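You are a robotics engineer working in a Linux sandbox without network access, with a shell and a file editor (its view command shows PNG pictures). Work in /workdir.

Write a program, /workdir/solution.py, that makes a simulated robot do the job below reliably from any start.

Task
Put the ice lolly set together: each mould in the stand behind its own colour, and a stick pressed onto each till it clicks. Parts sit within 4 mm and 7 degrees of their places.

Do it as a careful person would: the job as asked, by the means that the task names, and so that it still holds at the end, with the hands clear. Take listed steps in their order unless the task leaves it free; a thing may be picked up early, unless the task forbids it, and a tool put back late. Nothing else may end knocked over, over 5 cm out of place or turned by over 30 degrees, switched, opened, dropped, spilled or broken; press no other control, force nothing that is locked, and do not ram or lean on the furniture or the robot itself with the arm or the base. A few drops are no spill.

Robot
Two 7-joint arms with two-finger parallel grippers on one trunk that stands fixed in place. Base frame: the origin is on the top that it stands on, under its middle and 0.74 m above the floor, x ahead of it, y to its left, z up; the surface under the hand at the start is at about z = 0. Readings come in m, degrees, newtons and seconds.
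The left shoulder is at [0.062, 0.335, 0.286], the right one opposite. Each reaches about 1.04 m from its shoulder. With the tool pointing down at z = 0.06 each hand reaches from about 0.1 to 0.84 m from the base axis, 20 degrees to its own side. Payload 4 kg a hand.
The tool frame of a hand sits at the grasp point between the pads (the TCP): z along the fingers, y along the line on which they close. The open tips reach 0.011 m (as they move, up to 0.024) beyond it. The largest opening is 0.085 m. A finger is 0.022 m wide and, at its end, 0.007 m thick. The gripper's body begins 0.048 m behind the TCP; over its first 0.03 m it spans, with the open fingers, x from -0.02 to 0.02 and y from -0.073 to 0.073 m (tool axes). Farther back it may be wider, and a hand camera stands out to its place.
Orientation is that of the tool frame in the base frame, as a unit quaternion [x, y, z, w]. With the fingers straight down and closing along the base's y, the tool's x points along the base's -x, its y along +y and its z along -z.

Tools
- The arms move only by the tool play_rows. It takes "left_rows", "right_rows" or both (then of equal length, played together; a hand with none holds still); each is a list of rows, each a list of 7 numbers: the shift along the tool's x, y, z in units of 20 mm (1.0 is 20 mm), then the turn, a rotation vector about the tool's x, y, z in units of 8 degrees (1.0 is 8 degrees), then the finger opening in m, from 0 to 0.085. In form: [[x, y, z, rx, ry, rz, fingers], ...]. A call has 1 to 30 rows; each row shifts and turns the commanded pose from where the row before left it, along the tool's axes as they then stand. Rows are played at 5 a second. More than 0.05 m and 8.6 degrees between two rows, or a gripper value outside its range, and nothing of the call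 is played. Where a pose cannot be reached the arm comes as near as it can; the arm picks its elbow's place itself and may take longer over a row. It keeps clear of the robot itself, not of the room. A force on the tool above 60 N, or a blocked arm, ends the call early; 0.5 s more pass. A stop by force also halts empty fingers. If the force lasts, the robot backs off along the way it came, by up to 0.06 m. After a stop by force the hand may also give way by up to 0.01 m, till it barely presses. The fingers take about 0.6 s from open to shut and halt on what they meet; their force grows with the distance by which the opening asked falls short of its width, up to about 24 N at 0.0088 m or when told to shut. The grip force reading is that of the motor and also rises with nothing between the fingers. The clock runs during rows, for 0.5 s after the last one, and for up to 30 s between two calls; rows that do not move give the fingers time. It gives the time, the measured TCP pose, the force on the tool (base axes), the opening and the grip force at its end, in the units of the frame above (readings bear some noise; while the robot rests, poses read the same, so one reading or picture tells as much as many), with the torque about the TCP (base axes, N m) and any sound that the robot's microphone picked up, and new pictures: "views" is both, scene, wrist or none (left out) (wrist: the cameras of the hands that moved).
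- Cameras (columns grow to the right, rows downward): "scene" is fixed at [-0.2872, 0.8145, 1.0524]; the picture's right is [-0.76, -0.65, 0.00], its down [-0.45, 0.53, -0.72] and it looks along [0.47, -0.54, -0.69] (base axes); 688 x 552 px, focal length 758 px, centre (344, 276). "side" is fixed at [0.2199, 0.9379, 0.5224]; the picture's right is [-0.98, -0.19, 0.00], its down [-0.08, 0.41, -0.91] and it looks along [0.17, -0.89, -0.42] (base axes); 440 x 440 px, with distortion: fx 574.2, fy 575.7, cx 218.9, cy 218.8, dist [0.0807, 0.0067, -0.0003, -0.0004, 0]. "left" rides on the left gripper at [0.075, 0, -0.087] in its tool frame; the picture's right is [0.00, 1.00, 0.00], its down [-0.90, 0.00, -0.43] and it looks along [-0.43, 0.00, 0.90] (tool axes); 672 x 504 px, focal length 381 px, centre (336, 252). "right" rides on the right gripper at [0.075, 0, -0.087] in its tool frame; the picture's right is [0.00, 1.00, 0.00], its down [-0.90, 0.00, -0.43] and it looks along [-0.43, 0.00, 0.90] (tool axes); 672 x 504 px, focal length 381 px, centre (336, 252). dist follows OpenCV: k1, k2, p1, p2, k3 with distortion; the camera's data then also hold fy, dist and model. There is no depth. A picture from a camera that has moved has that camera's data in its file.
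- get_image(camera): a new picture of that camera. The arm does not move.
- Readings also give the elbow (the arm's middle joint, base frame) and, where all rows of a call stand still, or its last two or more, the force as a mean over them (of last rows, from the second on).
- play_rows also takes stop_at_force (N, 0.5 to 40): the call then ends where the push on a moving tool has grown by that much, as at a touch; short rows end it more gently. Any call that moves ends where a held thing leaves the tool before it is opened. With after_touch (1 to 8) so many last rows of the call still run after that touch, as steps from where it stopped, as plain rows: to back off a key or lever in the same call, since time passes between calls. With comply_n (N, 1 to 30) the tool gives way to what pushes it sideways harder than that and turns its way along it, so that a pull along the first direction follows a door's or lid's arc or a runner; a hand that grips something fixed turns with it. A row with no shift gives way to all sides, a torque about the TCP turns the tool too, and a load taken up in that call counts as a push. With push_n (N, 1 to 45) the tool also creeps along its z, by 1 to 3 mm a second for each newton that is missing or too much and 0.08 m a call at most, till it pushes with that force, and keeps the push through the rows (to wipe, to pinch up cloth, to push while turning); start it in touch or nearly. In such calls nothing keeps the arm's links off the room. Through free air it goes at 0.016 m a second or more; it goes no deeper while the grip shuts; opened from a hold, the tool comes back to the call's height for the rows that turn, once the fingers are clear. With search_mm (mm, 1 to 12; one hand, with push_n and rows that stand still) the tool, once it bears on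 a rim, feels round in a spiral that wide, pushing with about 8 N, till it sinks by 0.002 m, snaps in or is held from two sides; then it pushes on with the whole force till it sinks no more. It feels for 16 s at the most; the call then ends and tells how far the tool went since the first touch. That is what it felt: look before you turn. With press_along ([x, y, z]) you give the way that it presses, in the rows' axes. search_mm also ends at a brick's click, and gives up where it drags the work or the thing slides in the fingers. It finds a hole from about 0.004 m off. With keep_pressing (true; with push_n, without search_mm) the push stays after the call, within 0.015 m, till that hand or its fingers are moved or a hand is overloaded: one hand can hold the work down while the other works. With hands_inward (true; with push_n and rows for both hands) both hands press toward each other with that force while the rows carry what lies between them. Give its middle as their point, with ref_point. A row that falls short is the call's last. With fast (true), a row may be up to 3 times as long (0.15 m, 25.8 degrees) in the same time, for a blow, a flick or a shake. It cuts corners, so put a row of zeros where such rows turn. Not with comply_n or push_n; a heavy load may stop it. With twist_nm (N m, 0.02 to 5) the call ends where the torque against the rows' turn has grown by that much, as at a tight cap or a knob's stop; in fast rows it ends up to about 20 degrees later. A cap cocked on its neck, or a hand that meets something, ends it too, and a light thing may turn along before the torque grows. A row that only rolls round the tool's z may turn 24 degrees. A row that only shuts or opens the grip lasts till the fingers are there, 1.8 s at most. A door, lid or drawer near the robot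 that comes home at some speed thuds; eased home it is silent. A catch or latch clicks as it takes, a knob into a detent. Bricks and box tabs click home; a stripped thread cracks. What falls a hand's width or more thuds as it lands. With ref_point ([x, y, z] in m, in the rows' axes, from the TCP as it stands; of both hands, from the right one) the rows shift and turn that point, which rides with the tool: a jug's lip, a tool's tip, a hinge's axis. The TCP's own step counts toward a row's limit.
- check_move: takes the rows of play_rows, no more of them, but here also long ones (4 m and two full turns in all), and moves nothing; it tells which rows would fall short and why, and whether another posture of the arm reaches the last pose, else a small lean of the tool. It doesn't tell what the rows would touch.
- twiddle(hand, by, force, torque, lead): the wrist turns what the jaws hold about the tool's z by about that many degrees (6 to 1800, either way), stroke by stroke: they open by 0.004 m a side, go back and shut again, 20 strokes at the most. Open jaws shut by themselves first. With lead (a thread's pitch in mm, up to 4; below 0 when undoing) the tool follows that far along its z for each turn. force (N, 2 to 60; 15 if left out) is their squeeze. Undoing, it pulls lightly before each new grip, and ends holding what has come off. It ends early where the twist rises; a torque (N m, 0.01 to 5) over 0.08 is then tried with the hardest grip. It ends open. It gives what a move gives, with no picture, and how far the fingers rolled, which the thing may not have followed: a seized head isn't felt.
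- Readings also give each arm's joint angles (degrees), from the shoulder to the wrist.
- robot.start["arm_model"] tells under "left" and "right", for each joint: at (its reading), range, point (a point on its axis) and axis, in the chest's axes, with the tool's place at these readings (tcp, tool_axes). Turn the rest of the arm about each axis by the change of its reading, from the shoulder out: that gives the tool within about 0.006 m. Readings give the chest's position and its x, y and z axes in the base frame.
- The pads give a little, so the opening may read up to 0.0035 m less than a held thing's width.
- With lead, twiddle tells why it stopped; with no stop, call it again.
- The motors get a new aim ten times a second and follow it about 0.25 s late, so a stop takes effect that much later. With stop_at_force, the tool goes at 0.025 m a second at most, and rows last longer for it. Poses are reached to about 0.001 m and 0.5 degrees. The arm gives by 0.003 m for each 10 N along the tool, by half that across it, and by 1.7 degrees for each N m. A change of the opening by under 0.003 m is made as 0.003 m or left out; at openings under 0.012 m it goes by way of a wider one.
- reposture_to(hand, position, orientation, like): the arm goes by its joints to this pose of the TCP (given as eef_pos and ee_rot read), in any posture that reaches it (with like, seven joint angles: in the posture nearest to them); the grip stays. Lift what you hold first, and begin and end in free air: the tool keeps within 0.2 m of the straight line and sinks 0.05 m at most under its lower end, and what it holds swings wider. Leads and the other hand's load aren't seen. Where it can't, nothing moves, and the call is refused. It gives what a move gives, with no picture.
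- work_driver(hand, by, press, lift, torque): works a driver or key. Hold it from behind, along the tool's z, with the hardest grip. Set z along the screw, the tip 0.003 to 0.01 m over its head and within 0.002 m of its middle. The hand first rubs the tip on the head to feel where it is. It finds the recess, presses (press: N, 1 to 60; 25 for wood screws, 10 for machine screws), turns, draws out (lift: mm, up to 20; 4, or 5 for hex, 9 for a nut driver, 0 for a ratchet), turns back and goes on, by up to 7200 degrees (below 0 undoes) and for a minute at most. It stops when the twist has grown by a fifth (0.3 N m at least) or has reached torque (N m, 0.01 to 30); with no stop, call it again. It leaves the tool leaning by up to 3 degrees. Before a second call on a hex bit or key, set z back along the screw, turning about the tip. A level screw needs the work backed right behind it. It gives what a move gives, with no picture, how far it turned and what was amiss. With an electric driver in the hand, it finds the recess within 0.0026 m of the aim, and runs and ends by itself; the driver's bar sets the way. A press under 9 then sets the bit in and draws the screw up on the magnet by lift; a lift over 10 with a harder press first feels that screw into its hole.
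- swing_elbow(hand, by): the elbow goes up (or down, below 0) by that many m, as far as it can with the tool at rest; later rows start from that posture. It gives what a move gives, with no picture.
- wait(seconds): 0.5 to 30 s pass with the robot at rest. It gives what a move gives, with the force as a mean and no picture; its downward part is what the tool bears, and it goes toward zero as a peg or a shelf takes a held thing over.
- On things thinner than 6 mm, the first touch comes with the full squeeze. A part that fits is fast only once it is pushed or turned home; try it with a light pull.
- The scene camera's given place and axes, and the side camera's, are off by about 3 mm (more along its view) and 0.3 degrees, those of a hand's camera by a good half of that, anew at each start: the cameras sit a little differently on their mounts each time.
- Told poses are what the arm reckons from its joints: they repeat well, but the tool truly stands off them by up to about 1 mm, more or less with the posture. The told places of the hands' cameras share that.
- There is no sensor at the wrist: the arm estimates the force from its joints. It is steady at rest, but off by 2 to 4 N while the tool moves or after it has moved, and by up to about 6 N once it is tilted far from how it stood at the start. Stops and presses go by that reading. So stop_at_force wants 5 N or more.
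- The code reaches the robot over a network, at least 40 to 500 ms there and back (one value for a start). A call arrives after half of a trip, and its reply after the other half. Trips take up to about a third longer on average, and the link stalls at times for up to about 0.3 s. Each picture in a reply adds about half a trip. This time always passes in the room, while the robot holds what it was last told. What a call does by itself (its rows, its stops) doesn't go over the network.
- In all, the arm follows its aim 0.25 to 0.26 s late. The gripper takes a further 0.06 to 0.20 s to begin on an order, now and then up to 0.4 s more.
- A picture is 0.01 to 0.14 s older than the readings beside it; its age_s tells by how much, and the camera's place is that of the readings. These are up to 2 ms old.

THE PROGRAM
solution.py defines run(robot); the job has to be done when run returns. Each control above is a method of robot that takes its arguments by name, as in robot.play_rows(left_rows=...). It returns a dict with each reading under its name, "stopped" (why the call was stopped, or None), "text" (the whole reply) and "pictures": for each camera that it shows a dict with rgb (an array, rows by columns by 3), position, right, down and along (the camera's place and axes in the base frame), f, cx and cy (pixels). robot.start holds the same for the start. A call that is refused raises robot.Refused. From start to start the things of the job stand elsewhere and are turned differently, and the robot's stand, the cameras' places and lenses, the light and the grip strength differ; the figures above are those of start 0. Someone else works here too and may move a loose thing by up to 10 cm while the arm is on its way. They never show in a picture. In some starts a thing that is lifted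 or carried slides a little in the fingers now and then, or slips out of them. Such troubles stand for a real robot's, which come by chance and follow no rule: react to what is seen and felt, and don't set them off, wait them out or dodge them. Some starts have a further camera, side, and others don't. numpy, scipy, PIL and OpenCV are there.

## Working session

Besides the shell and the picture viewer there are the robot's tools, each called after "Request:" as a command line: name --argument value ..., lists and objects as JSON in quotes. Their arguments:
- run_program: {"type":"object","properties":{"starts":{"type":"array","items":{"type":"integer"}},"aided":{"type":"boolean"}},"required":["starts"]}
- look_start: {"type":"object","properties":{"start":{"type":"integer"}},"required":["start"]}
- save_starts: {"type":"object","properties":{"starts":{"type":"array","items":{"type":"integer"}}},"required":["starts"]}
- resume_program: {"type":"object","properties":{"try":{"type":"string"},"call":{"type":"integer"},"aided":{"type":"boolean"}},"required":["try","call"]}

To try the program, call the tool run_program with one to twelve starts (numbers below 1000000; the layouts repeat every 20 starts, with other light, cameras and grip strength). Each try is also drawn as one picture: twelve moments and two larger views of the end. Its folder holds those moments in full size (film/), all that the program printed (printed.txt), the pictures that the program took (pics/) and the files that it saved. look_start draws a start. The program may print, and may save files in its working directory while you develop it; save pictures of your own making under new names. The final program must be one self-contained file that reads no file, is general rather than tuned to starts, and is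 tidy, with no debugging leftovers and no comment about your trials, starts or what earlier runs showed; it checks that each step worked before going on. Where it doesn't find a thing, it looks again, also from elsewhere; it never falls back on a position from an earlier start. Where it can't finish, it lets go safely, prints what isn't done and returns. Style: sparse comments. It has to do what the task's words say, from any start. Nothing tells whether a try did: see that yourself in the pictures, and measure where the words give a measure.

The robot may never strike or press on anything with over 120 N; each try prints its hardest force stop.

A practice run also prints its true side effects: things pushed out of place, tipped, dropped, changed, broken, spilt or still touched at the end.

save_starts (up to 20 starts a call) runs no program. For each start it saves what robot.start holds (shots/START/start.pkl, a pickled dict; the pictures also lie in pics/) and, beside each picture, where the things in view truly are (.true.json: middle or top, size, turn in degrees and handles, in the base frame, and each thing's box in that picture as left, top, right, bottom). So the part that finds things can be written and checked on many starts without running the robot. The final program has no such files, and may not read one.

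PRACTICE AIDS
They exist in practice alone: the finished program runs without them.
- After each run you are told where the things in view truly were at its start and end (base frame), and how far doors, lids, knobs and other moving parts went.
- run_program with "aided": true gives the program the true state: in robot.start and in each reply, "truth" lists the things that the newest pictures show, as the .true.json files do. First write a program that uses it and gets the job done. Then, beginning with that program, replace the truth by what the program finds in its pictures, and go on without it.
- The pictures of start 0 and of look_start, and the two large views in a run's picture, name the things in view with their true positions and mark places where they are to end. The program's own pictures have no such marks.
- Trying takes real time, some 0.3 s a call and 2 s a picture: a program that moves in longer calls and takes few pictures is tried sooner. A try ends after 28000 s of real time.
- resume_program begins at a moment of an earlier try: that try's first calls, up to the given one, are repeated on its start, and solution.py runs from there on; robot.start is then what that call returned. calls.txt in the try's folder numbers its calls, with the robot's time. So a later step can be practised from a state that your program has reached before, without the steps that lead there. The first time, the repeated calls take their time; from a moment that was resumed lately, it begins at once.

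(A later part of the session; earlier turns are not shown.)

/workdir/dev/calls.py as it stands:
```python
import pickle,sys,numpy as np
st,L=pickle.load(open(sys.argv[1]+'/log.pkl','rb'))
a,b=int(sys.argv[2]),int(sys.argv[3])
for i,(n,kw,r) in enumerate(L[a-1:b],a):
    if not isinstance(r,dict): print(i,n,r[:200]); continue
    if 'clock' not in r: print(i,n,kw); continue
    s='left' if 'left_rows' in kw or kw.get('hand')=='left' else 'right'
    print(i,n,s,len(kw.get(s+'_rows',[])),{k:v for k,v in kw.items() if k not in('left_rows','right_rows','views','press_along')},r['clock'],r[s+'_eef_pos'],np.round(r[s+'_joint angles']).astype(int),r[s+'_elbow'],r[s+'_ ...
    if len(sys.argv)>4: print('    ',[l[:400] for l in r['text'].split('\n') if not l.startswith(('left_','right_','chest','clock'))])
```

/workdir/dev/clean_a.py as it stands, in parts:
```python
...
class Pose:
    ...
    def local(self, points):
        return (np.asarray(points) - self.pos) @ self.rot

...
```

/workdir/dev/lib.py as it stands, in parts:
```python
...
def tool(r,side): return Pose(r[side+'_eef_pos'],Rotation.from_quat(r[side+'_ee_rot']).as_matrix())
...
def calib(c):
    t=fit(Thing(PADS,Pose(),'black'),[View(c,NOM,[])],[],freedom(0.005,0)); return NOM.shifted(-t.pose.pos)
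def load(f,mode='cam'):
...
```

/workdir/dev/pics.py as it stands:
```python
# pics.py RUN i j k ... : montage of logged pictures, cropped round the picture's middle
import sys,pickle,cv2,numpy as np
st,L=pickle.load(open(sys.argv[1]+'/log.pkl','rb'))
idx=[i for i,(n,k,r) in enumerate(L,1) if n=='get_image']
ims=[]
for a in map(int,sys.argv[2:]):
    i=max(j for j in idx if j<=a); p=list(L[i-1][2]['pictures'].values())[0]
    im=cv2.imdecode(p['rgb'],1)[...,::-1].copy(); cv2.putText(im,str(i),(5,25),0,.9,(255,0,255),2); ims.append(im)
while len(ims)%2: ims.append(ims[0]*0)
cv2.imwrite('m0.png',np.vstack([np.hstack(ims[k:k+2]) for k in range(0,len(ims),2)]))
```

```bash
cd /workdir; cut -c1-210 runs/025_start1000/trace.txt | sed -n 1,175p
```

```text
  [9] recognise 16.2s views 4 spots 1 order rygp [0.51, 0.51, 0.62, 0.62, 0.26, 0.35, 0.42, 0.43, 0.04, 0.16, 0.14, 0.11, 0.54, 0.5, 0.52, 0.59, 0.0, 0.31, 0.3, 0.29, 0.31, 0.05, 0.07, 0.23, 0.23, 0.2, 0.25, 0.
      white (0.4114,-0.1610,0.0774) yaw 176 tilt 169 err [ 1.4 -1.  14.4] tilt 0 dyaw -4.0 parts 8
  [15] recognise 5.0s views 7 spots 0 order rygp [0.5, 0.5, 0.56, 0.64, 0.32, 0.36, 0.36, 0.4, 0.04, 0.16, 0.14, 0.11, 0.54, 0.5, 0.52, 0.59] parts 8
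  [15] plan_pick 0.2s yellow True
55s [15] pick yellow left w 0.028 cost 0.0 top True lean 20 open 0.050
  [17] refresh 0.0s yellow [0.59] err [0.5 0.2 0. ] tilt 0 dyaw 0.1
  [20] pick 0.1s w 0.0272 [ -5  22  17 140 -36  38 -17]
72s [20] place yellow left
  [23] measure_load 0.1s [10.4 -0.1 33.5] [0.58, 0.61] err [ 0.1 -0.5  0.4] tilt 1 dyaw -0.1
  [23] refresh 0.0s white [0.5] err [ 0.1 -0.9  0. ] tilt 0 dyaw -0.4
  [26] measure_load 0.1s [10.4 -0.1 33.5] [0.5, 0.49, 0.62, 0.66] err [ 0.2 -0.   0.5] tilt 1 dyaw -0.6
  [26] refresh 0.0s white [0.43] err [ 0.4 -0.3  0. ] tilt 0 dyaw -0.4
  [28] seat_mould 0.0s True dz [ 0.1 -0.1  0.7]
  [31] place 1.2s [0.44, 0.43, 0.77] err [-0.1  0.1 -0. ] tilt 1 dyaw -0.4 [ 34  31 -10 100   3  70  -8]
  [31] plan_pick 0.0s purple True
97s [31] pick purple left w 0.028 cost 0.0 top True lean 0 open 0.050
  [33] refresh 0.0s purple [0.65] err [-0.  -0.2  0. ] tilt 0 dyaw -0.1
  [36] pick 0.1s w 0.0272 [  6  25   3 123  -2  32   0]
106s [36] place purple left
  [38] measure_load 0.1s [-1.3 -0.  37. ] [0.52, 0.57] err [-0.2  1.1 -1.1] tilt 1 dyaw -0.2
  [38] refresh 0.0s white [0.57] err [-0.2 -0.4  0. ] tilt 0 dyaw -0.4
  [41] measure_load 0.1s [-0.5  0.  36.4] [0.51, 0.57, 0.49, 0.59] err [-0.   0.1 -0.2] tilt 1 dyaw -0.7
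  [41] refresh 0.0s white [0.59] err [-0.6 -0.7  0. ] tilt 0 dyaw -0.4
  [43] seat_mould 0.0s True dz [ 0.  -0.4  0.3]
  [46] place 1.1s [0.53, 0.59, 0.73] err [-0.   1.1 -0. ] tilt 0 dyaw -0.4 [ 17  18  -8 117   3  45  10]
  [46] plan_pick 0.0s green True
123s [46] pick green left w 0.028 cost 0.0 top True lean 20 open 0.050
  [48] refresh 0.0s green [0.62] err [0.5 0.1 0. ] tilt 0 dyaw -0.6
  [51] pick 0.1s w 0.0272 [-21  24  21 136 -31  42 -10]
134s [51] place green left
  [53] measure_load 0.1s [ 9.7 -0.2 33.8] [0.58, 0.65] err [ 0.2 -0.2 -0.1] tilt 1 dyaw -0.4
  [53] refresh 0.0s white [0.51] err [-0.4 -0.6  0. ] tilt 0 dyaw -0.2
  [56] measure_load 0.1s [10.  -0.1 33.5] [0.45, 0.51, 0.58, 0.65] err [ 0.  -0.3  0.8] tilt 1 dyaw -0.4
  [56] refresh 0.0s white [0.44] err [-0.2 -0.4  0. ] tilt 0 dyaw -0.5
  [58] seat_mould 0.0s True dz [ 0.4 -0.2  0.5]
  [61] place 1.1s [0.39, 0.44, 0.75] err [-0.7  0.2 -0. ] tilt 0 dyaw -0.5 [ 26  31 -11 100   6  69  -3]
  [61] plan_pick 0.0s red True
152s [61] pick red left w 0.028 cost 0.0 top True lean 0 open 0.050
  [63] refresh 0.0s red [0.7] err [ 0.3 -0.4  0. ] tilt 0 dyaw -0.1
  [66] pick 0.1s w 0.0272 [-11  26   3 123  -2  32  16]
162s [66] place red left
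  [68] measure_load 0.1s [ 0.4  0.2 34.2] [0.5, 0.62] err [1.1 0.  0.5] tilt 0 dyaw -0.2
  [68] refresh 0.0s white [0.55] err [ 0.  -0.5  0. ] tilt 0 dyaw -0.4
  [71] measure_load 0.1s [-0.2  0.1 34.7] [0.43, 0.56, 0.49, 0.59] err [0.6 0.4 0.2] tilt 0 dyaw 0.3
  [71] refresh 0.0s white [0.54] err [-0.1 -0.1  0. ] tilt 0 dyaw -0.4
  [73] seat_mould 0.0s True dz [-0.  -0.5  0.7]
  [76] place 1.0s [0.37, 0.54, 0.77] err [ 0.4  0.1 -0. ] tilt 1 dyaw 0.6 [ 34  20 -21 117   9  45 -23]
  [76] plan_pick 0.2s white True
179s [76] pick white right w 0.012 cost 0.0 top True lean 0 open 0.034
  [79] refresh 0.0s white [0.28] err [-0.4  2.  -2.2] tilt 0 dyaw -1.1
  [82] pick 0.2s w 0.012 [ 19  22 -18 128  12  31  42]
196s [82] place white right
  [84] measure_load 0.1s [ 2.9  0.6 32.7] [0.32, 0.42] err [-2.8  3.5  3.4] tilt 0 dyaw -0.2
  [84] refresh 0.0s red [0.63] err [ 0.8  1.1 -0. ] tilt 1 dyaw -1.0
  [87] measure_load 0.1s [ 3.   0.6 32.6] [0.32, 0.36] err [-2.9  3.4  3.7] tilt 0 dyaw -0.1
  [87] refresh 0.0s red [0.64] err [ 0.8  1.  -0. ] tilt 1 dyaw -0.9
  [90] seat_stick 0.0s False dz [0.9 1.1 9. ] 
  !! [92] place Trouble('the part is not seen in its place')
  [102] recognise 4.2s views 4 spots 1 order rygp [0.4, 0.5, 0.68, 0.73, 0.37, 0.44, 0.03, 0.48, 0.19, 0.04, 0.08, 0.03, 0.41, 0.41, 0.41]
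      white (0.2911,0.0505,0.1089) yaw 78 tilt 169 err [ 2.1 -1.5 14.9] tilt 9 dyaw 25.6 parts 8
  [110] recognise 7.2s views 7 spots 1 order rygp [0.37, 0.47, 0.6, 0.63, 0.37, 0.45, 0.01, 0.44, 0.18, 0.0, 0.04, 0.02, 0.37, 0.41, 0.41]
      white (0.2889,0.0521,0.0942) yaw 52 tilt 9 err [-0.1  0.1  0.2] tilt 9 dyaw -0.2 parts 8
  [110] plan_pick 0.0s white True
280s [110] pick white left w 0.012 cost 0.0 top True lean 1 open 0.034
  [112] refresh 0.0s white [0.43] err [-0.2  0.1  0.2] tilt 9 dyaw 0.2
  [115] pick 0.1s w 0.012 [ 58  21  10 118  -6  40  -6]
298s [115] place white left
  [117] measure_load 0.1s [-5.5  0.2 37.1] [0.5, 0.5] err [-0.3 -0.4  1. ] tilt 1 dyaw -0.2
  !! [117] refresh Trouble('a thing is not where it was')
  [127] recognise 6.8s views 4 spots 1 order rygp [0.18, 0.44, 0.52, 0.69, 0.74, 0.31, 0.37, 0.06, 0.46, 0.05, 0.08, 0.09, 0.02, 0.0, 0.0, 0.0, 0.0, 0.0, 0.0, 0.0, 0.0] parts 6
  [137] recognise 9.5s views 7 spots 0 order rygp [0.36, 0.44, 0.58, 0.61, 0.3, 0.36, 0.04, 0.42, 0.05, 0.04, 0.03, 0.02, 0.0, 0.0, 0.0, 0.0, 0.0, 0.0, 0.0, 0.0] parts 6
361s [137] place white left
  [140] measure_load 0.1s [-5.7  0.1 37.6] [0.5, 0.5] err [ 0.3 -0.3  0.3] tilt 1 dyaw 0.5
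  !! [140] refresh Trouble('a thing is not where it was')
  [150] recognise 6.6s views 4 spots 0 order rygp [0.0, 0.43, 0.5, 0.69, 0.74, 0.32, 0.38, 0.04, 0.42, 0.05, 0.09, 0.1, 0.03, 0.0, 0.0, 0.0, 0.0, 0.0, 0.0, 0.0, 0.0] parts 6
405s [150] place white left
  [153] measure_load 0.1s [-5.7  0.1 37.6] [0.5, 0.5] err [-0.1 -0.4  0.4] tilt 1 dyaw -0.3
  !! [153] refresh Trouble('a thing is not where it was')
  [163] recognise 19.3s views 4 spots 1 order rygp [0.01, 0.44, 0.52, 0.68, 0.73, 0.3, 0.37, 0.04, 0.44, 0.06, 0.1, 0.1, 0.02, 0.0, 0.0, 0.0, 0.0, 0.0, 0.0, 0.0, 0.0, 0.34, 0.35, 0.35, 0.35, 0.35, 0.06, 0.08, 0
      white (0.4108,-0.1600,0.0780) yaw -127 tilt 169 err [ 0.8 -0.  15. ] tilt 0 dyaw 52.7 parts 6
  [170] recognise 9.3s views 7 spots 1 order rygp [0.45, 0.51, 0.62, 0.68, 0.33, 0.35, 0.05, 0.35, 0.06, 0.09, 0.1, 0.02, 0.0, 0.0, 0.0, 0.0, 0.0, 0.0, 0.0, 0.0] parts 6
  [182] recognise 10.1s views 10 spots 0 order rygp [0.36, 0.43, 0.58, 0.62, 0.33, 0.34, 0.05, 0.34, 0.06, 0.03, 0.04, 0.04, 0.0, 0.0, 0.0, 0.0, 0.0, 0.0, 0.0, 0.0] parts 6
537s [182] set_down left
  [197] recognise 17.0s views 4 spots 2 order rygp [0.44, 0.51, 0.67, 0.72, 0.36, 0.43, 0.03, 0.45, 0.05, 0.07, 0.08, 0.03, 0.21, 0.0, 0.0, 0.0, 0.17, 0.24, 0.2, 0.22, 0.19, 0.07, 0.08, 0.03, 0.03, 0.05, 0.08, 
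      white (0.3713,0.1538,0.0870) yaw -128 tilt 27 err [  12.3 -284.2   -2. ] tilt 10 parts 7
  [203] recognise 13.0s views 7 spots 2 order rygp [0.44, 0.5, 0.67, 0.72, 0.36, 0.43, 0.03, 0.45, 0.05, 0.07, 0.09, 0.03, 0.16, 0.0, 0.18, 0.19, 0.0, 0.0, 0.25, 0.24, 0.24, 0.18, 0.19, 0.42, 0.42]
      red (0.5789,0.4505,0.0556) yaw 133 tilt 125 err [228.9  11.5   3.6] tilt 0 dyaw 44.1
      white (0.3584,0.4386,0.0879) yaw 89 tilt 11 err [-0.6  0.6 -1.1] tilt 10 parts 8
  [211] recognise 14.3s views 10 spots 2 order rygp [0.44, 0.49, 0.67, 0.72, 0.36, 0.43, 0.03, 0.45, 0.05, 0.07, 0.09, 0.03, 0.25, 0.0, 0.27, 0.27, 0.0, 0.0, 0.0, 0.0, 0.43, 0.42, 0.42]
      white (0.3582,0.4387,0.0880) yaw 89 tilt 11 err [-0.8  0.7 -1. ] tilt 10 parts 8
  [211] plan_pick 0.4s red False
  [211] plan_shove 4.2s red None
  [211] plan_pick 0.0s white True
657s [211] pick white left w 0.012 cost 0.0 top True lean 1 open 0.034
  [214] refresh 0.0s white [0.49] err [-0.9  0.6 -1. ] tilt 10
  [217] pick 0.2s w 0.012 [  7  20  33 124 -16  40  38]
690s [217] place white left
  [220] measure_load 0.1s [-5.   0.2 36.5] [0.41, 0.43] err [ 0.2 -0.2  1.3] tilt 1 dyaw -0.2
  [220] refresh 0.0s yellow [0.58] err [ 0.2 -0.2 -0. ] tilt 0 dyaw -0.1
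  [223] measure_load 0.1s [-4.9  0.2 36.4] [0.42, 0.42] err [-0.2 -0.3  1.6] tilt 1 dyaw -0.2
  [223] refresh 0.0s yellow [0.61] err [ 0.3 -0.  -0. ] tilt 0 dyaw -0.3
   [226] play_rows stopped in row 5 (left hand): it sank and bears again, or is held from {'heard': 'snap'}
  [226] seat_stick 0.0s True dz [ 1.2 -1.5  1.7] snap
  [229] place 0.5s [0.5] err [-0.7  1.  -0. ] tilt 0 dyaw 0.7 [ 49   8   7 124   0  40  -4]
  [229] plan_pick 0.1s red True
713s [229] pick red left w 0.043 cost 0.4 top True lean 1 open 0.065
  [231] refresh 0.0s red [0.53] err [-0.9 -1.1 -2. ] tilt 0 dyaw -1.2
  [234] pick 0.1s w 0.0424 [  6  26  34 130 -26  32 -39]
726s [234] place red left
  [237] measure_load 0.1s [ 1.8  0.1 32.1] [0.6, 0.66] err [-0.3 -0.4  0.4] tilt 0 dyaw -0.1
  [237] refresh 0.0s white [0.64] err [-0.4  0.2  0. ] tilt 0 dyaw -0.6
  [240] measure_load 0.1s [ 1.8  0.2 32. ] [0.64, 0.64, 0.58, 0.65] err [ 0.1 -0.3  0.3] tilt 0 dyaw -0.5
  [240] refresh 0.0s white [0.57] err [-0.6  0.7  0. ] tilt 0 dyaw -0.4
  [242] seat_mould 0.0s True dz [0.2 0.5 1. ]
  [245] place 1.0s [0.48, 0.57, 0.74] err [-0.1 -1.1 -0. ] tilt 0 dyaw -0.4 [ 52  18   1 118   0  44  78]
  [245] plan_pick 0.0s white True
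749s [245] pick white right w 0.012 cost 0.0 top True lean 0 open 0.034
  [248] refresh 0.0s white [0.37] err [-0.2  2.3 -0.5] tilt 0 dyaw -0.3
  [251] pick 0.2s w 0.012 [  4  28 -34 121  26  38  34]
767s [251] place white right
  [253] measure_load 0.1s [ 1.2 -0.1 36.9] [0.3, 0.36] err [-2.4  2.3  1.9] tilt 1 dyaw -0.4
  [253] refresh 0.0s red [0.65] err [ 0.7  0.1 -0. ] tilt 0 dyaw -1.1
  [256] measure_load 0.1s [ 2.6  0.6 34.2] [0.27, 0.31] err [-2.9  4.1  3.5] tilt 0 dyaw -0.4
  [256] refresh 0.0s red [0.64] err [ 0.8 -0.  -0. ] tilt 0 dyaw -0.9
  [259] seat_stick 0.0s False dz [-1.4  3.2  9.2] 
  !! [261] place Trouble('the part is not seen in its place')
  [271] recognise 4.2s views 4 spots 1 order rygp [0.4, 0.51, 0.68, 0.71, 0.32, 0.05, 0.03, 0.43, 0.27, 0.43, 0.1, 0.05, 0.41, 0.42, 0.42]
      white (0.2891,0.0528,0.0941) yaw 53 tilt 10 err [ 0.1 -1.2  0.1] tilt 9 dyaw 0.7 parts 8
  [279] recognise 6.7s views 7 spots 1 order rygp [0.35, 0.46, 0.59, 0.61, 0.32, 0.03, 0.01, 0.41, 0.27, 0.4, 0.02, 0.04, 0.42, 0.43, 0.42]
      white (0.2889,0.0532,0.0939) yaw 52 tilt 10 err [-0.1 -0.8 -0.1] tilt 9 dyaw -0.4 parts 8
  [279] plan_pick 0.0s white True
851s [279] pick white left w 0.012 cost 0.0 top True lean 1 open 0.034
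  [283] refresh 0.0s white [0.47] err [-0.1 -0.6 -0.1] tilt 9 dyaw 0.3
  [286] pick 0.2s w 0.012 [ 28  24 -28 116  16  42 -28]
880s [286] place white left
  [288] measure_load 0.1s [-6.5  0.2 37.5] [0.47, 0.47] err [-0.6 -0.3  0.6] tilt 0 dyaw 0.5
  !! [288] refresh Trouble('a thing is not where it was')
  [297] recognise 18.0s views 4 spots 2 order rygp [0.09, 0.44, 0.52, 0.67, 0.7, 0.25, 0.07, 0.05, 0.41, 0.04, 0.34, 0.1, 0.03, 0.0, 0.0, 0.0, 0.0, 0.0, 0.0, 0.0, 0.0, 0.29, 0.28, 0.29, 0.06, 0.07, 0.28, 0.27, 
      white (0.4105,-0.1614,0.0626) yaw -180 tilt 13 err [ 1.5 -1.4 -0.4] tilt 0 dyaw 0.3 parts 6
  [307] recognise 47.4s views 7 spots 3 order rygp [0.36, 0.44, 0.6, 0.62, 0.28, 0.06, 0.04, 0.38, 0.06, 0.29, 0.05, 0.03, 0.19, 0.0, 0.0, 0.0, 0.21, 0.15, 0.2, 0.19, 0.29, 0.29, 0.29, 0.28, 0.29, 0.23, 0.17, 0
      white (0.4101,-0.1610,0.0748) yaw -33 tilt 176 err [ 1.1 -1.  11.8] tilt 0 dyaw -33.2 parts 6
  [315] recognise 58.2s views 10 spots 3 order rygp [0.36, 0.44, 0.6, 0.62, 0.28, 0.06, 0.03, 0.38, 0.06, 0.29, 0.05, 0.03, 0.15, 0.0, 0.31, 0.32, 0.0, 0.0, 0.27, 0.24, 0.3, 0.28, 0.3, 0.14, 0.15, 0.28, 0.29, 0
      red (0.5560,0.2755,0.0683) yaw -133 tilt 162 err [ 16.   17.5 -40.7] tilt 8 dyaw 81.0
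      white (0.4097,-0.1604,0.0763) yaw 79 tilt 174 err [ 0.7 -0.4 13.3] tilt 0 dyaw 78.8 parts 7
  [322] recognise 46.6s views 13 spots 2 order rygp [0.37, 0.43, 0.58, 0.61, 0.31, 0.03, 0.03, 0.37, 0.05, 0.28, 0.05, 0.03, 0.15, 0.32, 0.27, 0.26, 0.0, 0.0, 0.31, 0.32, 0.27, 0.24, 0.29, 0.29, 0.29, 0.19, 0.1
      red (0.5559,0.2755,0.0684) yaw -133 tilt 162 err [ 15.9  17.5 -40.6] tilt 8 dyaw 80.6 parts 7
  [334] recognise 57.3s views 16 spots 2 order rygp [0.36, 0.43, 0.56, 0.59, 0.31, 0.03, 0.03, 0.37, 0.05, 0.28, 0.02, 0.0, 0.1, 0.26, 0.25, 0.26, 0.0, 0.0, 0.25, 0.25, 0.32, 0.34, 0.29, 0.29, 0.29, 0.1, 0.11, 
      red (0.5391,0.2567,0.1077) yaw 144 tilt 7 err [ 53.1 -93.3  86.7] tilt 88 parts 7
1187s [341] place white left
  [343] measure_load 0.1s [-6.5  0.2 37.6] [0.52, 0.5] err [-0.3  0.1  0.9] tilt 0 dyaw -0.1
  [343] refresh 0.0s green [0.58] err [-0.3 -0.4 -0. ] tilt 0 dyaw -1.0
  [346] measure_load 0.1s [-6.3  0.2 37.4] [0.47, 0.47] err [-0.3 -0.2  0.7] tilt 0 dyaw -0.4
  [346] refresh 0.0s green [0.55] err [-0.5 -0.6 -0. ] tilt 0 dyaw -0.4
   [349] play_rows stopped in row 5 (left hand): it sank and bears again, or is held from {'heard': 'snap'}
  [349] seat_stick 0.0s True dz [1.9 0.4 1.1] snap
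  [352] place 0.5s [0.46] err [-0.5  0.4  0. ] tilt 0 dyaw -0.4 [ 74  10  50 124 -15  41  22]
  [352] plan_pick 0.1s red True
1209s [352] pick red left w 0.043 cost 0.4 top True lean 7 open 0.065
  !! [356] refresh Trouble('a thing is not where it was')
  [365] recognise 2.2s views 4 spots 0 order rygp [0.0, 0.44, 0.54, 0.66, 0.69, 0.33, 0.06, 0.04, 0.44, 0.04, 0.41, 0.41, 0.02, 0.32] parts 8
  [365] plan_pick 0.1s red True
1242s [365] pick red left w 0.043 cost 0.4 top True lean 0 open 0.065
  !! [367] refresh Trouble('a thing is not where it was')
  [377] recognise 3.3s views 4 spots 1 order rygp [0.08, 0.42, 0.51, 0.66, 0.7, 0.35, 0.05, 0.04, 0.48, 0.04, 0.39, 0.41, 0.03, 0.29, 0.4, 0.4, 0.54]
      red (0.4869,0.3466,0.0299) yaw -92 tilt 57 err [ 0.9 -3.4  8.9] tilt 88 parts 8
  [385] recognise 5.4s views 7 spots 1 order rygp [0.43, 0.51, 0.66, 0.7, 0.35, 0.05, 0.04, 0.48, 0.04, 0.39, 0.38, 0.03, 0.1, 0.34, 0.53, 0.52]
      red (0.4865,0.3506,0.0191) yaw 85 tilt 88 err [ 0.5  0.6 -1.9] tilt 88 parts 8
  [385] plan_pick 0.7s red True
1298s [385] pick red left w 0.039 cost 2.6 top False lean 4 open 0.061
  [388] refresh 0.0s red [0.62] err [ 0.1  0.6 -1.9] tilt 88
  [391] pick 0.1s w 0.04 [-10  39 -16 114  27  28  65]
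  [391] plan_meeting 0.8s (0.3500,0.1200,0.2000) yaw -120 tilt 125
1319s [391] hand_over left
  [395] measure_load 0.1s [-19.4  -0.1  16. ] [0.55, 0.67] err [-0.5  0.1 -0.3] tilt 35
  [397] refresh 0.0s red [0.65] err [ 0.5 -0.  -0.7] tilt 35
```

```bash
cd /workdir && python dev/pics.py runs/025_start1000 79 87 112 117 && python dev/calls.py runs/025_start1000 86 92 x | cut -c1-700
```

```text
86 play_rows right 3 {'stop_at_force': 7} 203.0 [0.285, 0.055, 0.1944] [ 36  29 -35  96  19  61  65] [0.228, -0.216, 0.6541] [0.7, -0.5, 0.1] 0.012 
     ["right joints allow a turn about the tool's z of: [300.0, -150.0]"]
87 get_image {'camera': 'right'}
88 play_rows right 2 {} 204.4 [0.2849, 0.0549, 0.1945] [ 36  29 -35  96  19  61  65] [0.228, -0.216, 0.6541] [0.7, -0.6, 0.1] 0.012 
     ["right joints allow a turn about the tool's z of: [310.0, -150.0]"]
89 play_rows right 19 {'stop_at_force': 6} 208.5 [0.2842, 0.0542, 0.1346] [ 38  34 -33 101  23  52  62] [0.249, -0.1929, 0.636] [0.6, -0.3, 1.0] 0.012 stopped in row 18 (right hand): the force on the t
     ["right joints allow a turn about the tool's z of: [310.0, -150.0]", "stopped in row 18 (right hand): the force on the tool changed by as much as was asked; the commanded pose now lies on the row's line, as far along as the tool got"]
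90 play_rows right 5 {'push_n': 30, 'search_mm': 3} 225.9 [0.2856, 0.0558, 0.1336] [ 37  35 -33 100  23  52  62] [0.2531, -0.1909, 0.6328] [-2.3, -1.5, 8.5] 0.012 
     ["right joints allow a turn about the tool's z of: [310.0, -150.0]", 'the right tool went since the first touch: [0.0013, 0.001, -0.0006]']
91 play_rows right 1 {} 227.5 [0.2857, 0.0556, 0.1339] [ 37  35 -33 100  23  53  62] [0.2521, -0.191, 0.6339] [-0.4, 0.0, -0.3] 0.028 
     ["right joints allow a turn about the tool's z of: [310.0, -150.0]"]
92 play_rows right 5 {} 229.1 [0.2862, 0.0549, 0.1894] [ 35  30 -36  96  20  61  66] [0.234, -0.214, 0.651] [0.9, -1.7, -0.1] 0.028 
     ["right joints allow a turn about the tool's z of: [320.0, -150.0]"]
```

View /workdir/m0.png

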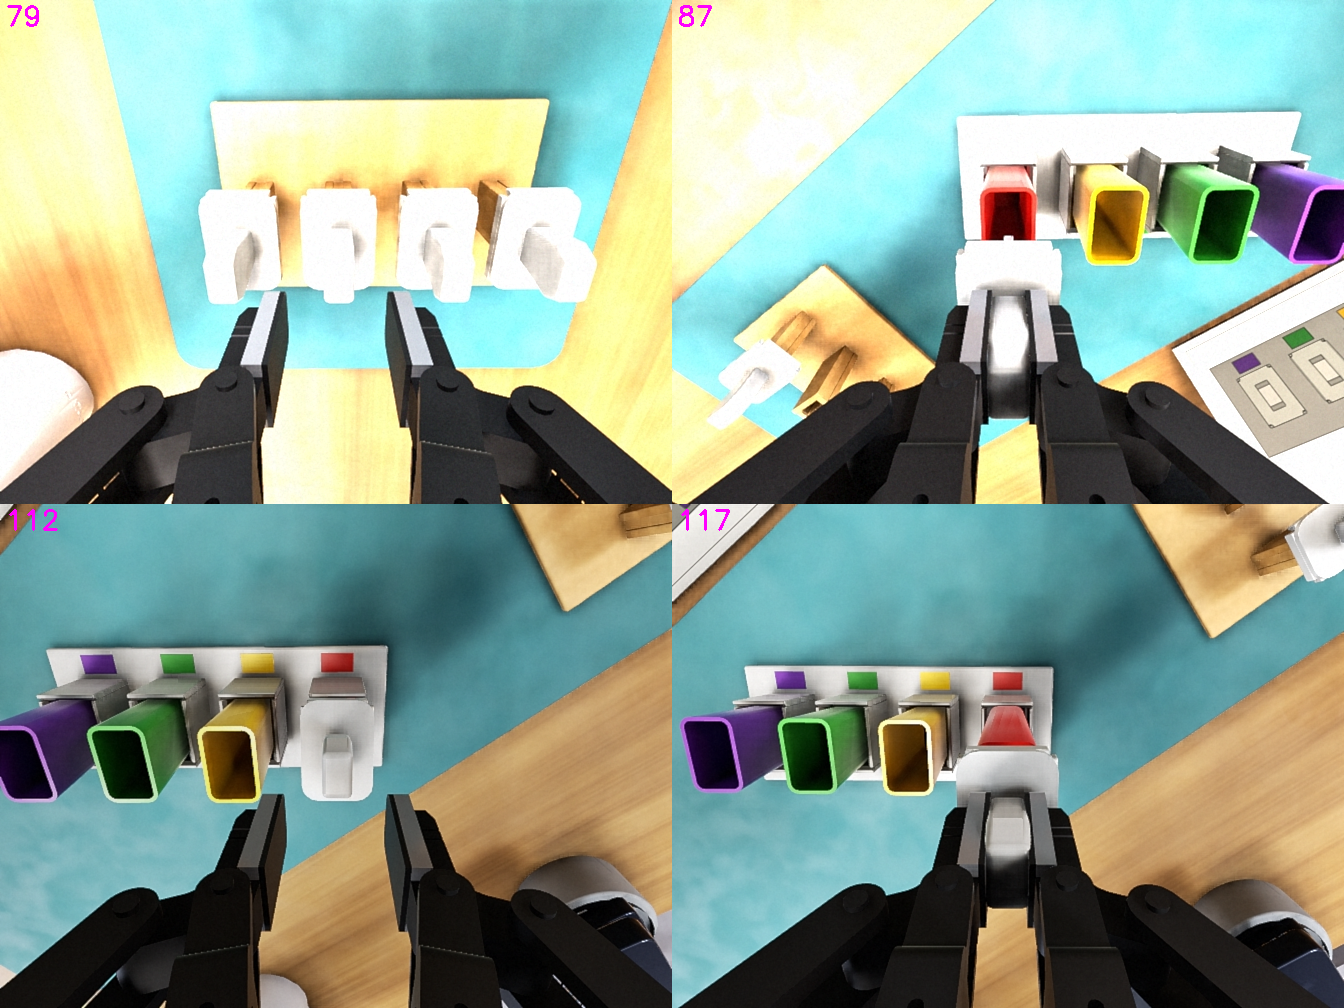

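```bash
cd /workdir
cat > dev/mkheld.py <<'EOF'
# cache/close.pkl: close pictures with a held part (kind 'held') or a stick about to be picked ('pick')
exec(open('dev/lib.py').read())
out=[]
for d in sorted(glob.glob('runs/0[12][0-9]_start*')):
    if not os.path.exists(d+'/log.pkl') or d[5:8] not in ('014','017','018','025') or '147' in d: continue
    st,L=pickle.load(open(d+'/log.pkl','rb')); last=st; M={}; n_={}
    for i,(n,kw,r) in enumerate(L,1):
        if not isinstance(r,dict): continue
        if 'clock' in r: last=r
        if n!='get_image': continue
        s=kw['camera']; c=r['pictures'][s]
        if s not in M: M[s]=calib({**c,'rgb':cv2.imdecode(c['rgb'],1)})
        tl=tool(last,s); w=last[s+'_width']; T=r.get('truth',[])
        near=[t for t in T if ('mould' in t['name'] or t['name']=='lolly stick') and t['tilt']<3]
        kind=None
        for t in near:
            p=tl.local(np.array(t['centre'])); stick=t['name']=='lolly stick'
            if abs(p[1])<0.004 and abs(p[0])<0.03 and 0.02<p[2]<0.055 and (0.0105<w<0.0125 if stick else 0.026<w<0.0285 or 0.041<w<0.044): kind='held'; break
            if stick and abs(p[1])<0.006 and abs(p[0])<0.03 and 0.08<p[2]<0.11 and w<0.04: kind='pick' if t['centre'][2]<0.07 else 'placed'; break
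        if not kind: continue
        key=(kind,t['name']=='lolly stick'); n_[key]=n_.get(key,0)+1
        if n_[key]>(8 if key[1] else 3): continue
        cam_=tl@M[s]
        out.append(dict(run=d[5:],kind=kind,thing=t,i=i,side=s,pic=c,cam=(cam_.pos,cam_.rot),truth=T,r={k:v for k,v in last.items() if k.endswith(('_eef_pos','_ee_rot','_width'))}))
    del L
pickle.dump(out,open('cache/close.pkl','wb'))
from collections import Counter
print(Counter((s['kind'],s['thing']['name'][-5:]) for s in out))
EOF
time python dev/mkheld.py; ls shots | wc -l
python - <<'EOF'
import glob,cv2,numpy as np
rows=[]
for f in sorted(glob.glob('/workdir/shots/*/pics/*_right.png')+glob.glob('/workdir/shots/*/pics/*_left.png')+glob.glob('/workdir/runs/02[4]_*/pics/000_right.png')+glob.glob('/workdir/runs/02[4]_*/pics/000_left.png')+glob.glob('/workdir/runs/01[478]_*/pics/000_right.png')+glob.glob('/workdir/runs/01[478]_*/pics/000_left.png')):
    im=cv2.imread(f); h=cv2.cvtColor(im,cv2.COLOR_BGR2HSV); m=(abs(h[...,0].astype(int)-92)<8)&(h[...,1]>50)
    if m.sum()>3000: rows.append((np.median(im[m][:,1]),f[9:]))
rows.sort(); print(len(rows),np.percentile([r[0] for r in rows],[0,2,5,25,50,75,95,98,100])); print(rows[:4],rows[-6:])
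EOF
```

```text
Counter({('held', 'stick'): 176, ('pick', 'stick'): 109, ('placed', 'stick'): 95, ('held', 'mould'): 81})
20
110 [133.   139.54 145.   154.   164.   175.75 192.55 198.64 240.  ]
[(np.float64(133.0), 'shots/12/pics/000_left.png'), (np.float64(136.0), 'shots/16/pics/000_left.png'), (np.float64(139.0), 'runs/014_start113/pics/000_left.png'), (np.float64(142.0), 'runs/018_start149/pics/000_left.png')] [(np.float64(193.0), 'shots/2/pics/000_right.png'), (np.float64(194.0), 'runs/018_start145/pics/000_right.png'), (np.float64(197.0), 'shots/0/pics/000_right.png'), (np.float64(199.0), 'runs/024_start1001/pics/000_left.png'), (np.float64(200.0), 'runs/018_start142/pics/000_right.png'), (np.float64(240.0), 'runs/024_start1000/pics/000_right.png')]
real	0m7.812s
user	0m6.202s
sys	0m1.674s
```

Request:
save_starts --starts '[200,201,202,203,204,205,206,207,208,209,210,211,212,213,214,215,216,217,218,219]'

```text
shots/200: start.pkl, pics/000_scene.true.json, pics/000_right.true.json, pics/000_left.true.json, pics/000_side.true.json
shots/201: start.pkl, pics/000_scene.true.json, pics/000_right.true.json, pics/000_left.true.json, pics/000_side.true.json
shots/202: start.pkl, pics/000_scene.true.json, pics/000_right.true.json, pics/000_left.true.json, pics/000_side.true.json
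shots/203: start.pkl, pics/000_scene.true.json, pics/000_right.true.json, pics/000_left.true.json, pics/000_side.true.json
shots/204: start.pkl, pics/000_scene.true.json, pics/000_right.true.json, pics/000_left.true.json, pics/000_side.true.json
shots/205: start.pkl, pics/000_scene.true.json, pics/000_right.true.json, pics/000_left.true.json, pics/000_side.true.json
shots/206: start.pkl, pics/000_scene.true.json, pics/000_right.true.json, pics/000_left.true.json, pics/000_side.true.json
shots/207: start.pkl, pics/000_scene.true.json, pics/000_right.true.json, pics/000_left.true.json, pics/000_side.true.json
shots/208: start.pkl, pics/000_scene.true.json, pics/000_right.true.json, pics/000_left.true.json, pics/000_side.true.json
shots/209: start.pkl, pics/000_scene.true.json, pics/000_right.true.json, pics/000_left.true.json, pics/000_side.true.json
shots/210: start.pkl, pics/000_scene.true.json, pics/000_right.true.json, pics/000_left.true.json, pics/000_side.true.json
shots/211: start.pkl, pics/000_scene.true.json, pics/000_right.true.json, pics/000_left.true.json, pics/000_side.true.json
shots/212: start.pkl, pics/000_scene.true.json, pics/000_right.true.json, pics/000_left.true.json, pics/000_side.true.json
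shots/213: start.pkl, pics/000_scene.true.json, pics/000_right.true.json, pics/000_left.true.json, pics/000_side.true.json
shots/214: start.pkl, pics/000_scene.true.json, pics/000_right.true.json, pics/000_left.true.json, pics/000_side.true.json
shots/215: start.pkl, pics/000_scene.true.json, pics/000_right.true.json, pics/000_left.true.json, pics/000_side.true.json
shots/216: start.pkl, pics/000_scene.true.json, pics/000_right.true.json, pics/000_left.true.json, pics/000_side.true.json
shots/217: start.pkl, pics/000_scene.true.json, pics/000_right.true.json, pics/000_left.true.json, pics/000_side.true.json
shots/218: start.pkl, pics/000_scene.true.json, pics/000_right.true.json, pics/000_left.true.json, pics/000_side.true.json
shots/219: start.pkl, pics/000_scene.true.json, pics/000_right.true.json, pics/000_left.true.json, pics/000_side.true.json
```

Request:
save_starts --starts '[220,221,222,223,224,225,226,227,228,229,230,231,232,233,234,235,236,237,238,239]'

```text
shots/220: start.pkl, pics/000_scene.true.json, pics/000_right.true.json, pics/000_left.true.json, pics/000_side.true.json
shots/221: start.pkl, pics/000_scene.true.json, pics/000_right.true.json, pics/000_left.true.json, pics/000_side.true.json
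shots/222: start.pkl, pics/000_scene.true.json, pics/000_right.true.json, pics/000_left.true.json, pics/000_side.true.json
shots/223: start.pkl, pics/000_scene.true.json, pics/000_right.true.json, pics/000_left.true.json, pics/000_side.true.json
shots/224: start.pkl, pics/000_scene.true.json, pics/000_right.true.json, pics/000_left.true.json, pics/000_side.true.json
shots/225: start.pkl, pics/000_scene.true.json, pics/000_right.true.json, pics/000_left.true.json, pics/000_side.true.json
shots/226: start.pkl, pics/000_scene.true.json, pics/000_right.true.json, pics/000_left.true.json, pics/000_side.true.json
shots/227: start.pkl, pics/000_scene.true.json, pics/000_right.true.json, pics/000_left.true.json, pics/000_side.true.json
shots/228: start.pkl, pics/000_scene.true.json, pics/000_right.true.json, pics/000_left.true.json, pics/000_side.true.json
shots/229: start.pkl, pics/000_scene.true.json, pics/000_right.true.json, pics/000_left.true.json, pics/000_side.true.json
shots/230: start.pkl, pics/000_scene.true.json, pics/000_right.true.json, pics/000_left.true.json, pics/000_side.true.json
shots/231: start.pkl, pics/000_scene.true.json, pics/000_right.true.json, pics/000_left.true.json, pics/000_side.true.json
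shots/232: start.pkl, pics/000_scene.true.json, pics/000_right.true.json, pics/000_left.true.json, pics/000_side.true.json
shots/233: start.pkl, pics/000_scene.true.json, pics/000_right.true.json, pics/000_left.true.json, pics/000_side.true.json
shots/234: start.pkl, pics/000_scene.true.json, pics/000_right.true.json, pics/000_left.true.json, pics/000_side.true.json
shots/235: start.pkl, pics/000_scene.true.json, pics/000_right.true.json, pics/000_left.true.json, pics/000_side.true.json
shots/236: start.pkl, pics/000_scene.true.json, pics/000_right.true.json, pics/000_left.true.json, pics/000_side.true.json
shots/237: start.pkl, pics/000_scene.true.json, pics/000_right.true.json, pics/000_left.true.json, pics/000_side.true.json
shots/238: start.pkl, pics/000_scene.true.json, pics/000_right.true.json, pics/000_left.true.json, pics/000_side.true.json
shots/239: start.pkl, pics/000_scene.true.json, pics/000_right.true.json, pics/000_left.true.json, pics/000_side.true.json
```

Request:
save_starts --starts '[240,241,242,243,244,245,246,247,248,249,250,251,252,253,254,255,256,257,258,259]'

```text
shots/240: start.pkl, pics/000_scene.true.json, pics/000_right.true.json, pics/000_left.true.json, pics/000_side.true.json
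shots/241: start.pkl, pics/000_scene.true.json, pics/000_right.true.json, pics/000_left.true.json, pics/000_side.true.json
shots/242: start.pkl, pics/000_scene.true.json, pics/000_right.true.json, pics/000_left.true.json, pics/000_side.true.json
shots/243: start.pkl, pics/000_scene.true.json, pics/000_right.true.json, pics/000_left.true.json, pics/000_side.true.json
shots/244: start.pkl, pics/000_scene.true.json, pics/000_right.true.json, pics/000_left.true.json, pics/000_side.true.json
shots/245: start.pkl, pics/000_scene.true.json, pics/000_right.true.json, pics/000_left.true.json, pics/000_side.true.json
shots/246: start.pkl, pics/000_scene.true.json, pics/000_right.true.json, pics/000_left.true.json, pics/000_side.true.json
shots/247: start.pkl, pics/000_scene.true.json, pics/000_right.true.json, pics/000_left.true.json, pics/000_side.true.json
shots/248: start.pkl, pics/000_scene.true.json, pics/000_right.true.json, pics/000_left.true.json, pics/000_side.true.json
shots/249: start.pkl, pics/000_scene.true.json, pics/000_right.true.json, pics/000_left.true.json, pics/000_side.true.json
shots/250: start.pkl, pics/000_scene.true.json, pics/000_right.true.json, pics/000_left.true.json, pics/000_side.true.json
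shots/251: start.pkl, pics/000_scene.true.json, pics/000_right.true.json, pics/000_left.true.json, pics/000_side.true.json
shots/252: start.pkl, pics/000_scene.true.json, pics/000_right.true.json, pics/000_left.true.json, pics/000_side.true.json
shots/253: start.pkl, pics/000_scene.true.json, pics/000_right.true.json, pics/000_left.true.json, pics/000_side.true.json
shots/254: start.pkl, pics/000_scene.true.json, pics/000_right.true.json, pics/000_left.true.json, pics/000_side.true.json
shots/255: start.pkl, pics/000_scene.true.json, pics/000_right.true.json, pics/000_left.true.json, pics/000_side.true.json
shots/256: start.pkl, pics/000_scene.true.json, pics/000_right.true.json, pics/000_left.true.json, pics/000_side.true.json
shots/257: start.pkl, pics/000_scene.true.json, pics/000_right.true.json, pics/000_left.true.json, pics/000_side.true.json
shots/258: start.pkl, pics/000_scene.true.json, pics/000_right.true.json, pics/000_left.true.json, pics/000_side.true.json
shots/259: start.pkl, pics/000_scene.true.json, pics/000_right.true.json, pics/000_left.true.json, pics/000_side.true.json
```

```bash
cd /workdir; python - <<'EOF'
import glob,cv2,numpy as np
rows=[]
for f in sorted(glob.glob('shots/2??/pics/*_right.png')+glob.glob('shots/2??/pics/*_left.png')+['runs/024_start1000/pics/000_right.png','runs/024_start1000/pics/000_left.png']):
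    im=cv2.imread(f); h=cv2.cvtColor(im,cv2.COLOR_BGR2HSV); m=(abs(h[...,0].astype(int)-92)<10)&(h[...,1]>40)
    if m.sum()>3000: rows.append((float(np.median(im[m][:,1])),f))
    else: print('no teal',f)
rows.sort(); print(len(rows),np.percentile([r[0] for r in rows],[0,2,5,25,50,75,95,98,100])); print(rows[:4],rows[-8:])
sel=rows[:2]+rows[-4:]
ims=[cv2.resize(cv2.imread(f),None,fx=.66,fy=.66,interpolation=cv2.INTER_AREA) for _,f in sel]
cv2.imwrite('m0.png',np.vstack([np.hstack(ims[:3]),np.hstack(ims[3:])]))
EOF
```

```text
122 [124.   134.   140.   156.   166.   175.   196.8  205.32 240.  ]
[(124.0, 'shots/238/pics/000_right.png'), (131.0, 'shots/255/pics/000_right.png'), (134.0, 'shots/209/pics/000_left.png'), (134.0, 'shots/230/pics/000_left.png')] [(193.0, 'shots/258/pics/000_right.png'), (197.0, 'shots/226/pics/000_right.png'), (201.0, 'shots/245/pics/000_right.png'), (203.0, 'shots/202/pics/000_right.png'), (203.0, 'shots/241/pics/000_right.png'), (207.0, 'shots/259/pics/000_right.png'), (221.0, 'shots/252/pics/000_right.png'), (240.0, 'runs/024_start1000/pics/000_right.png')]
```

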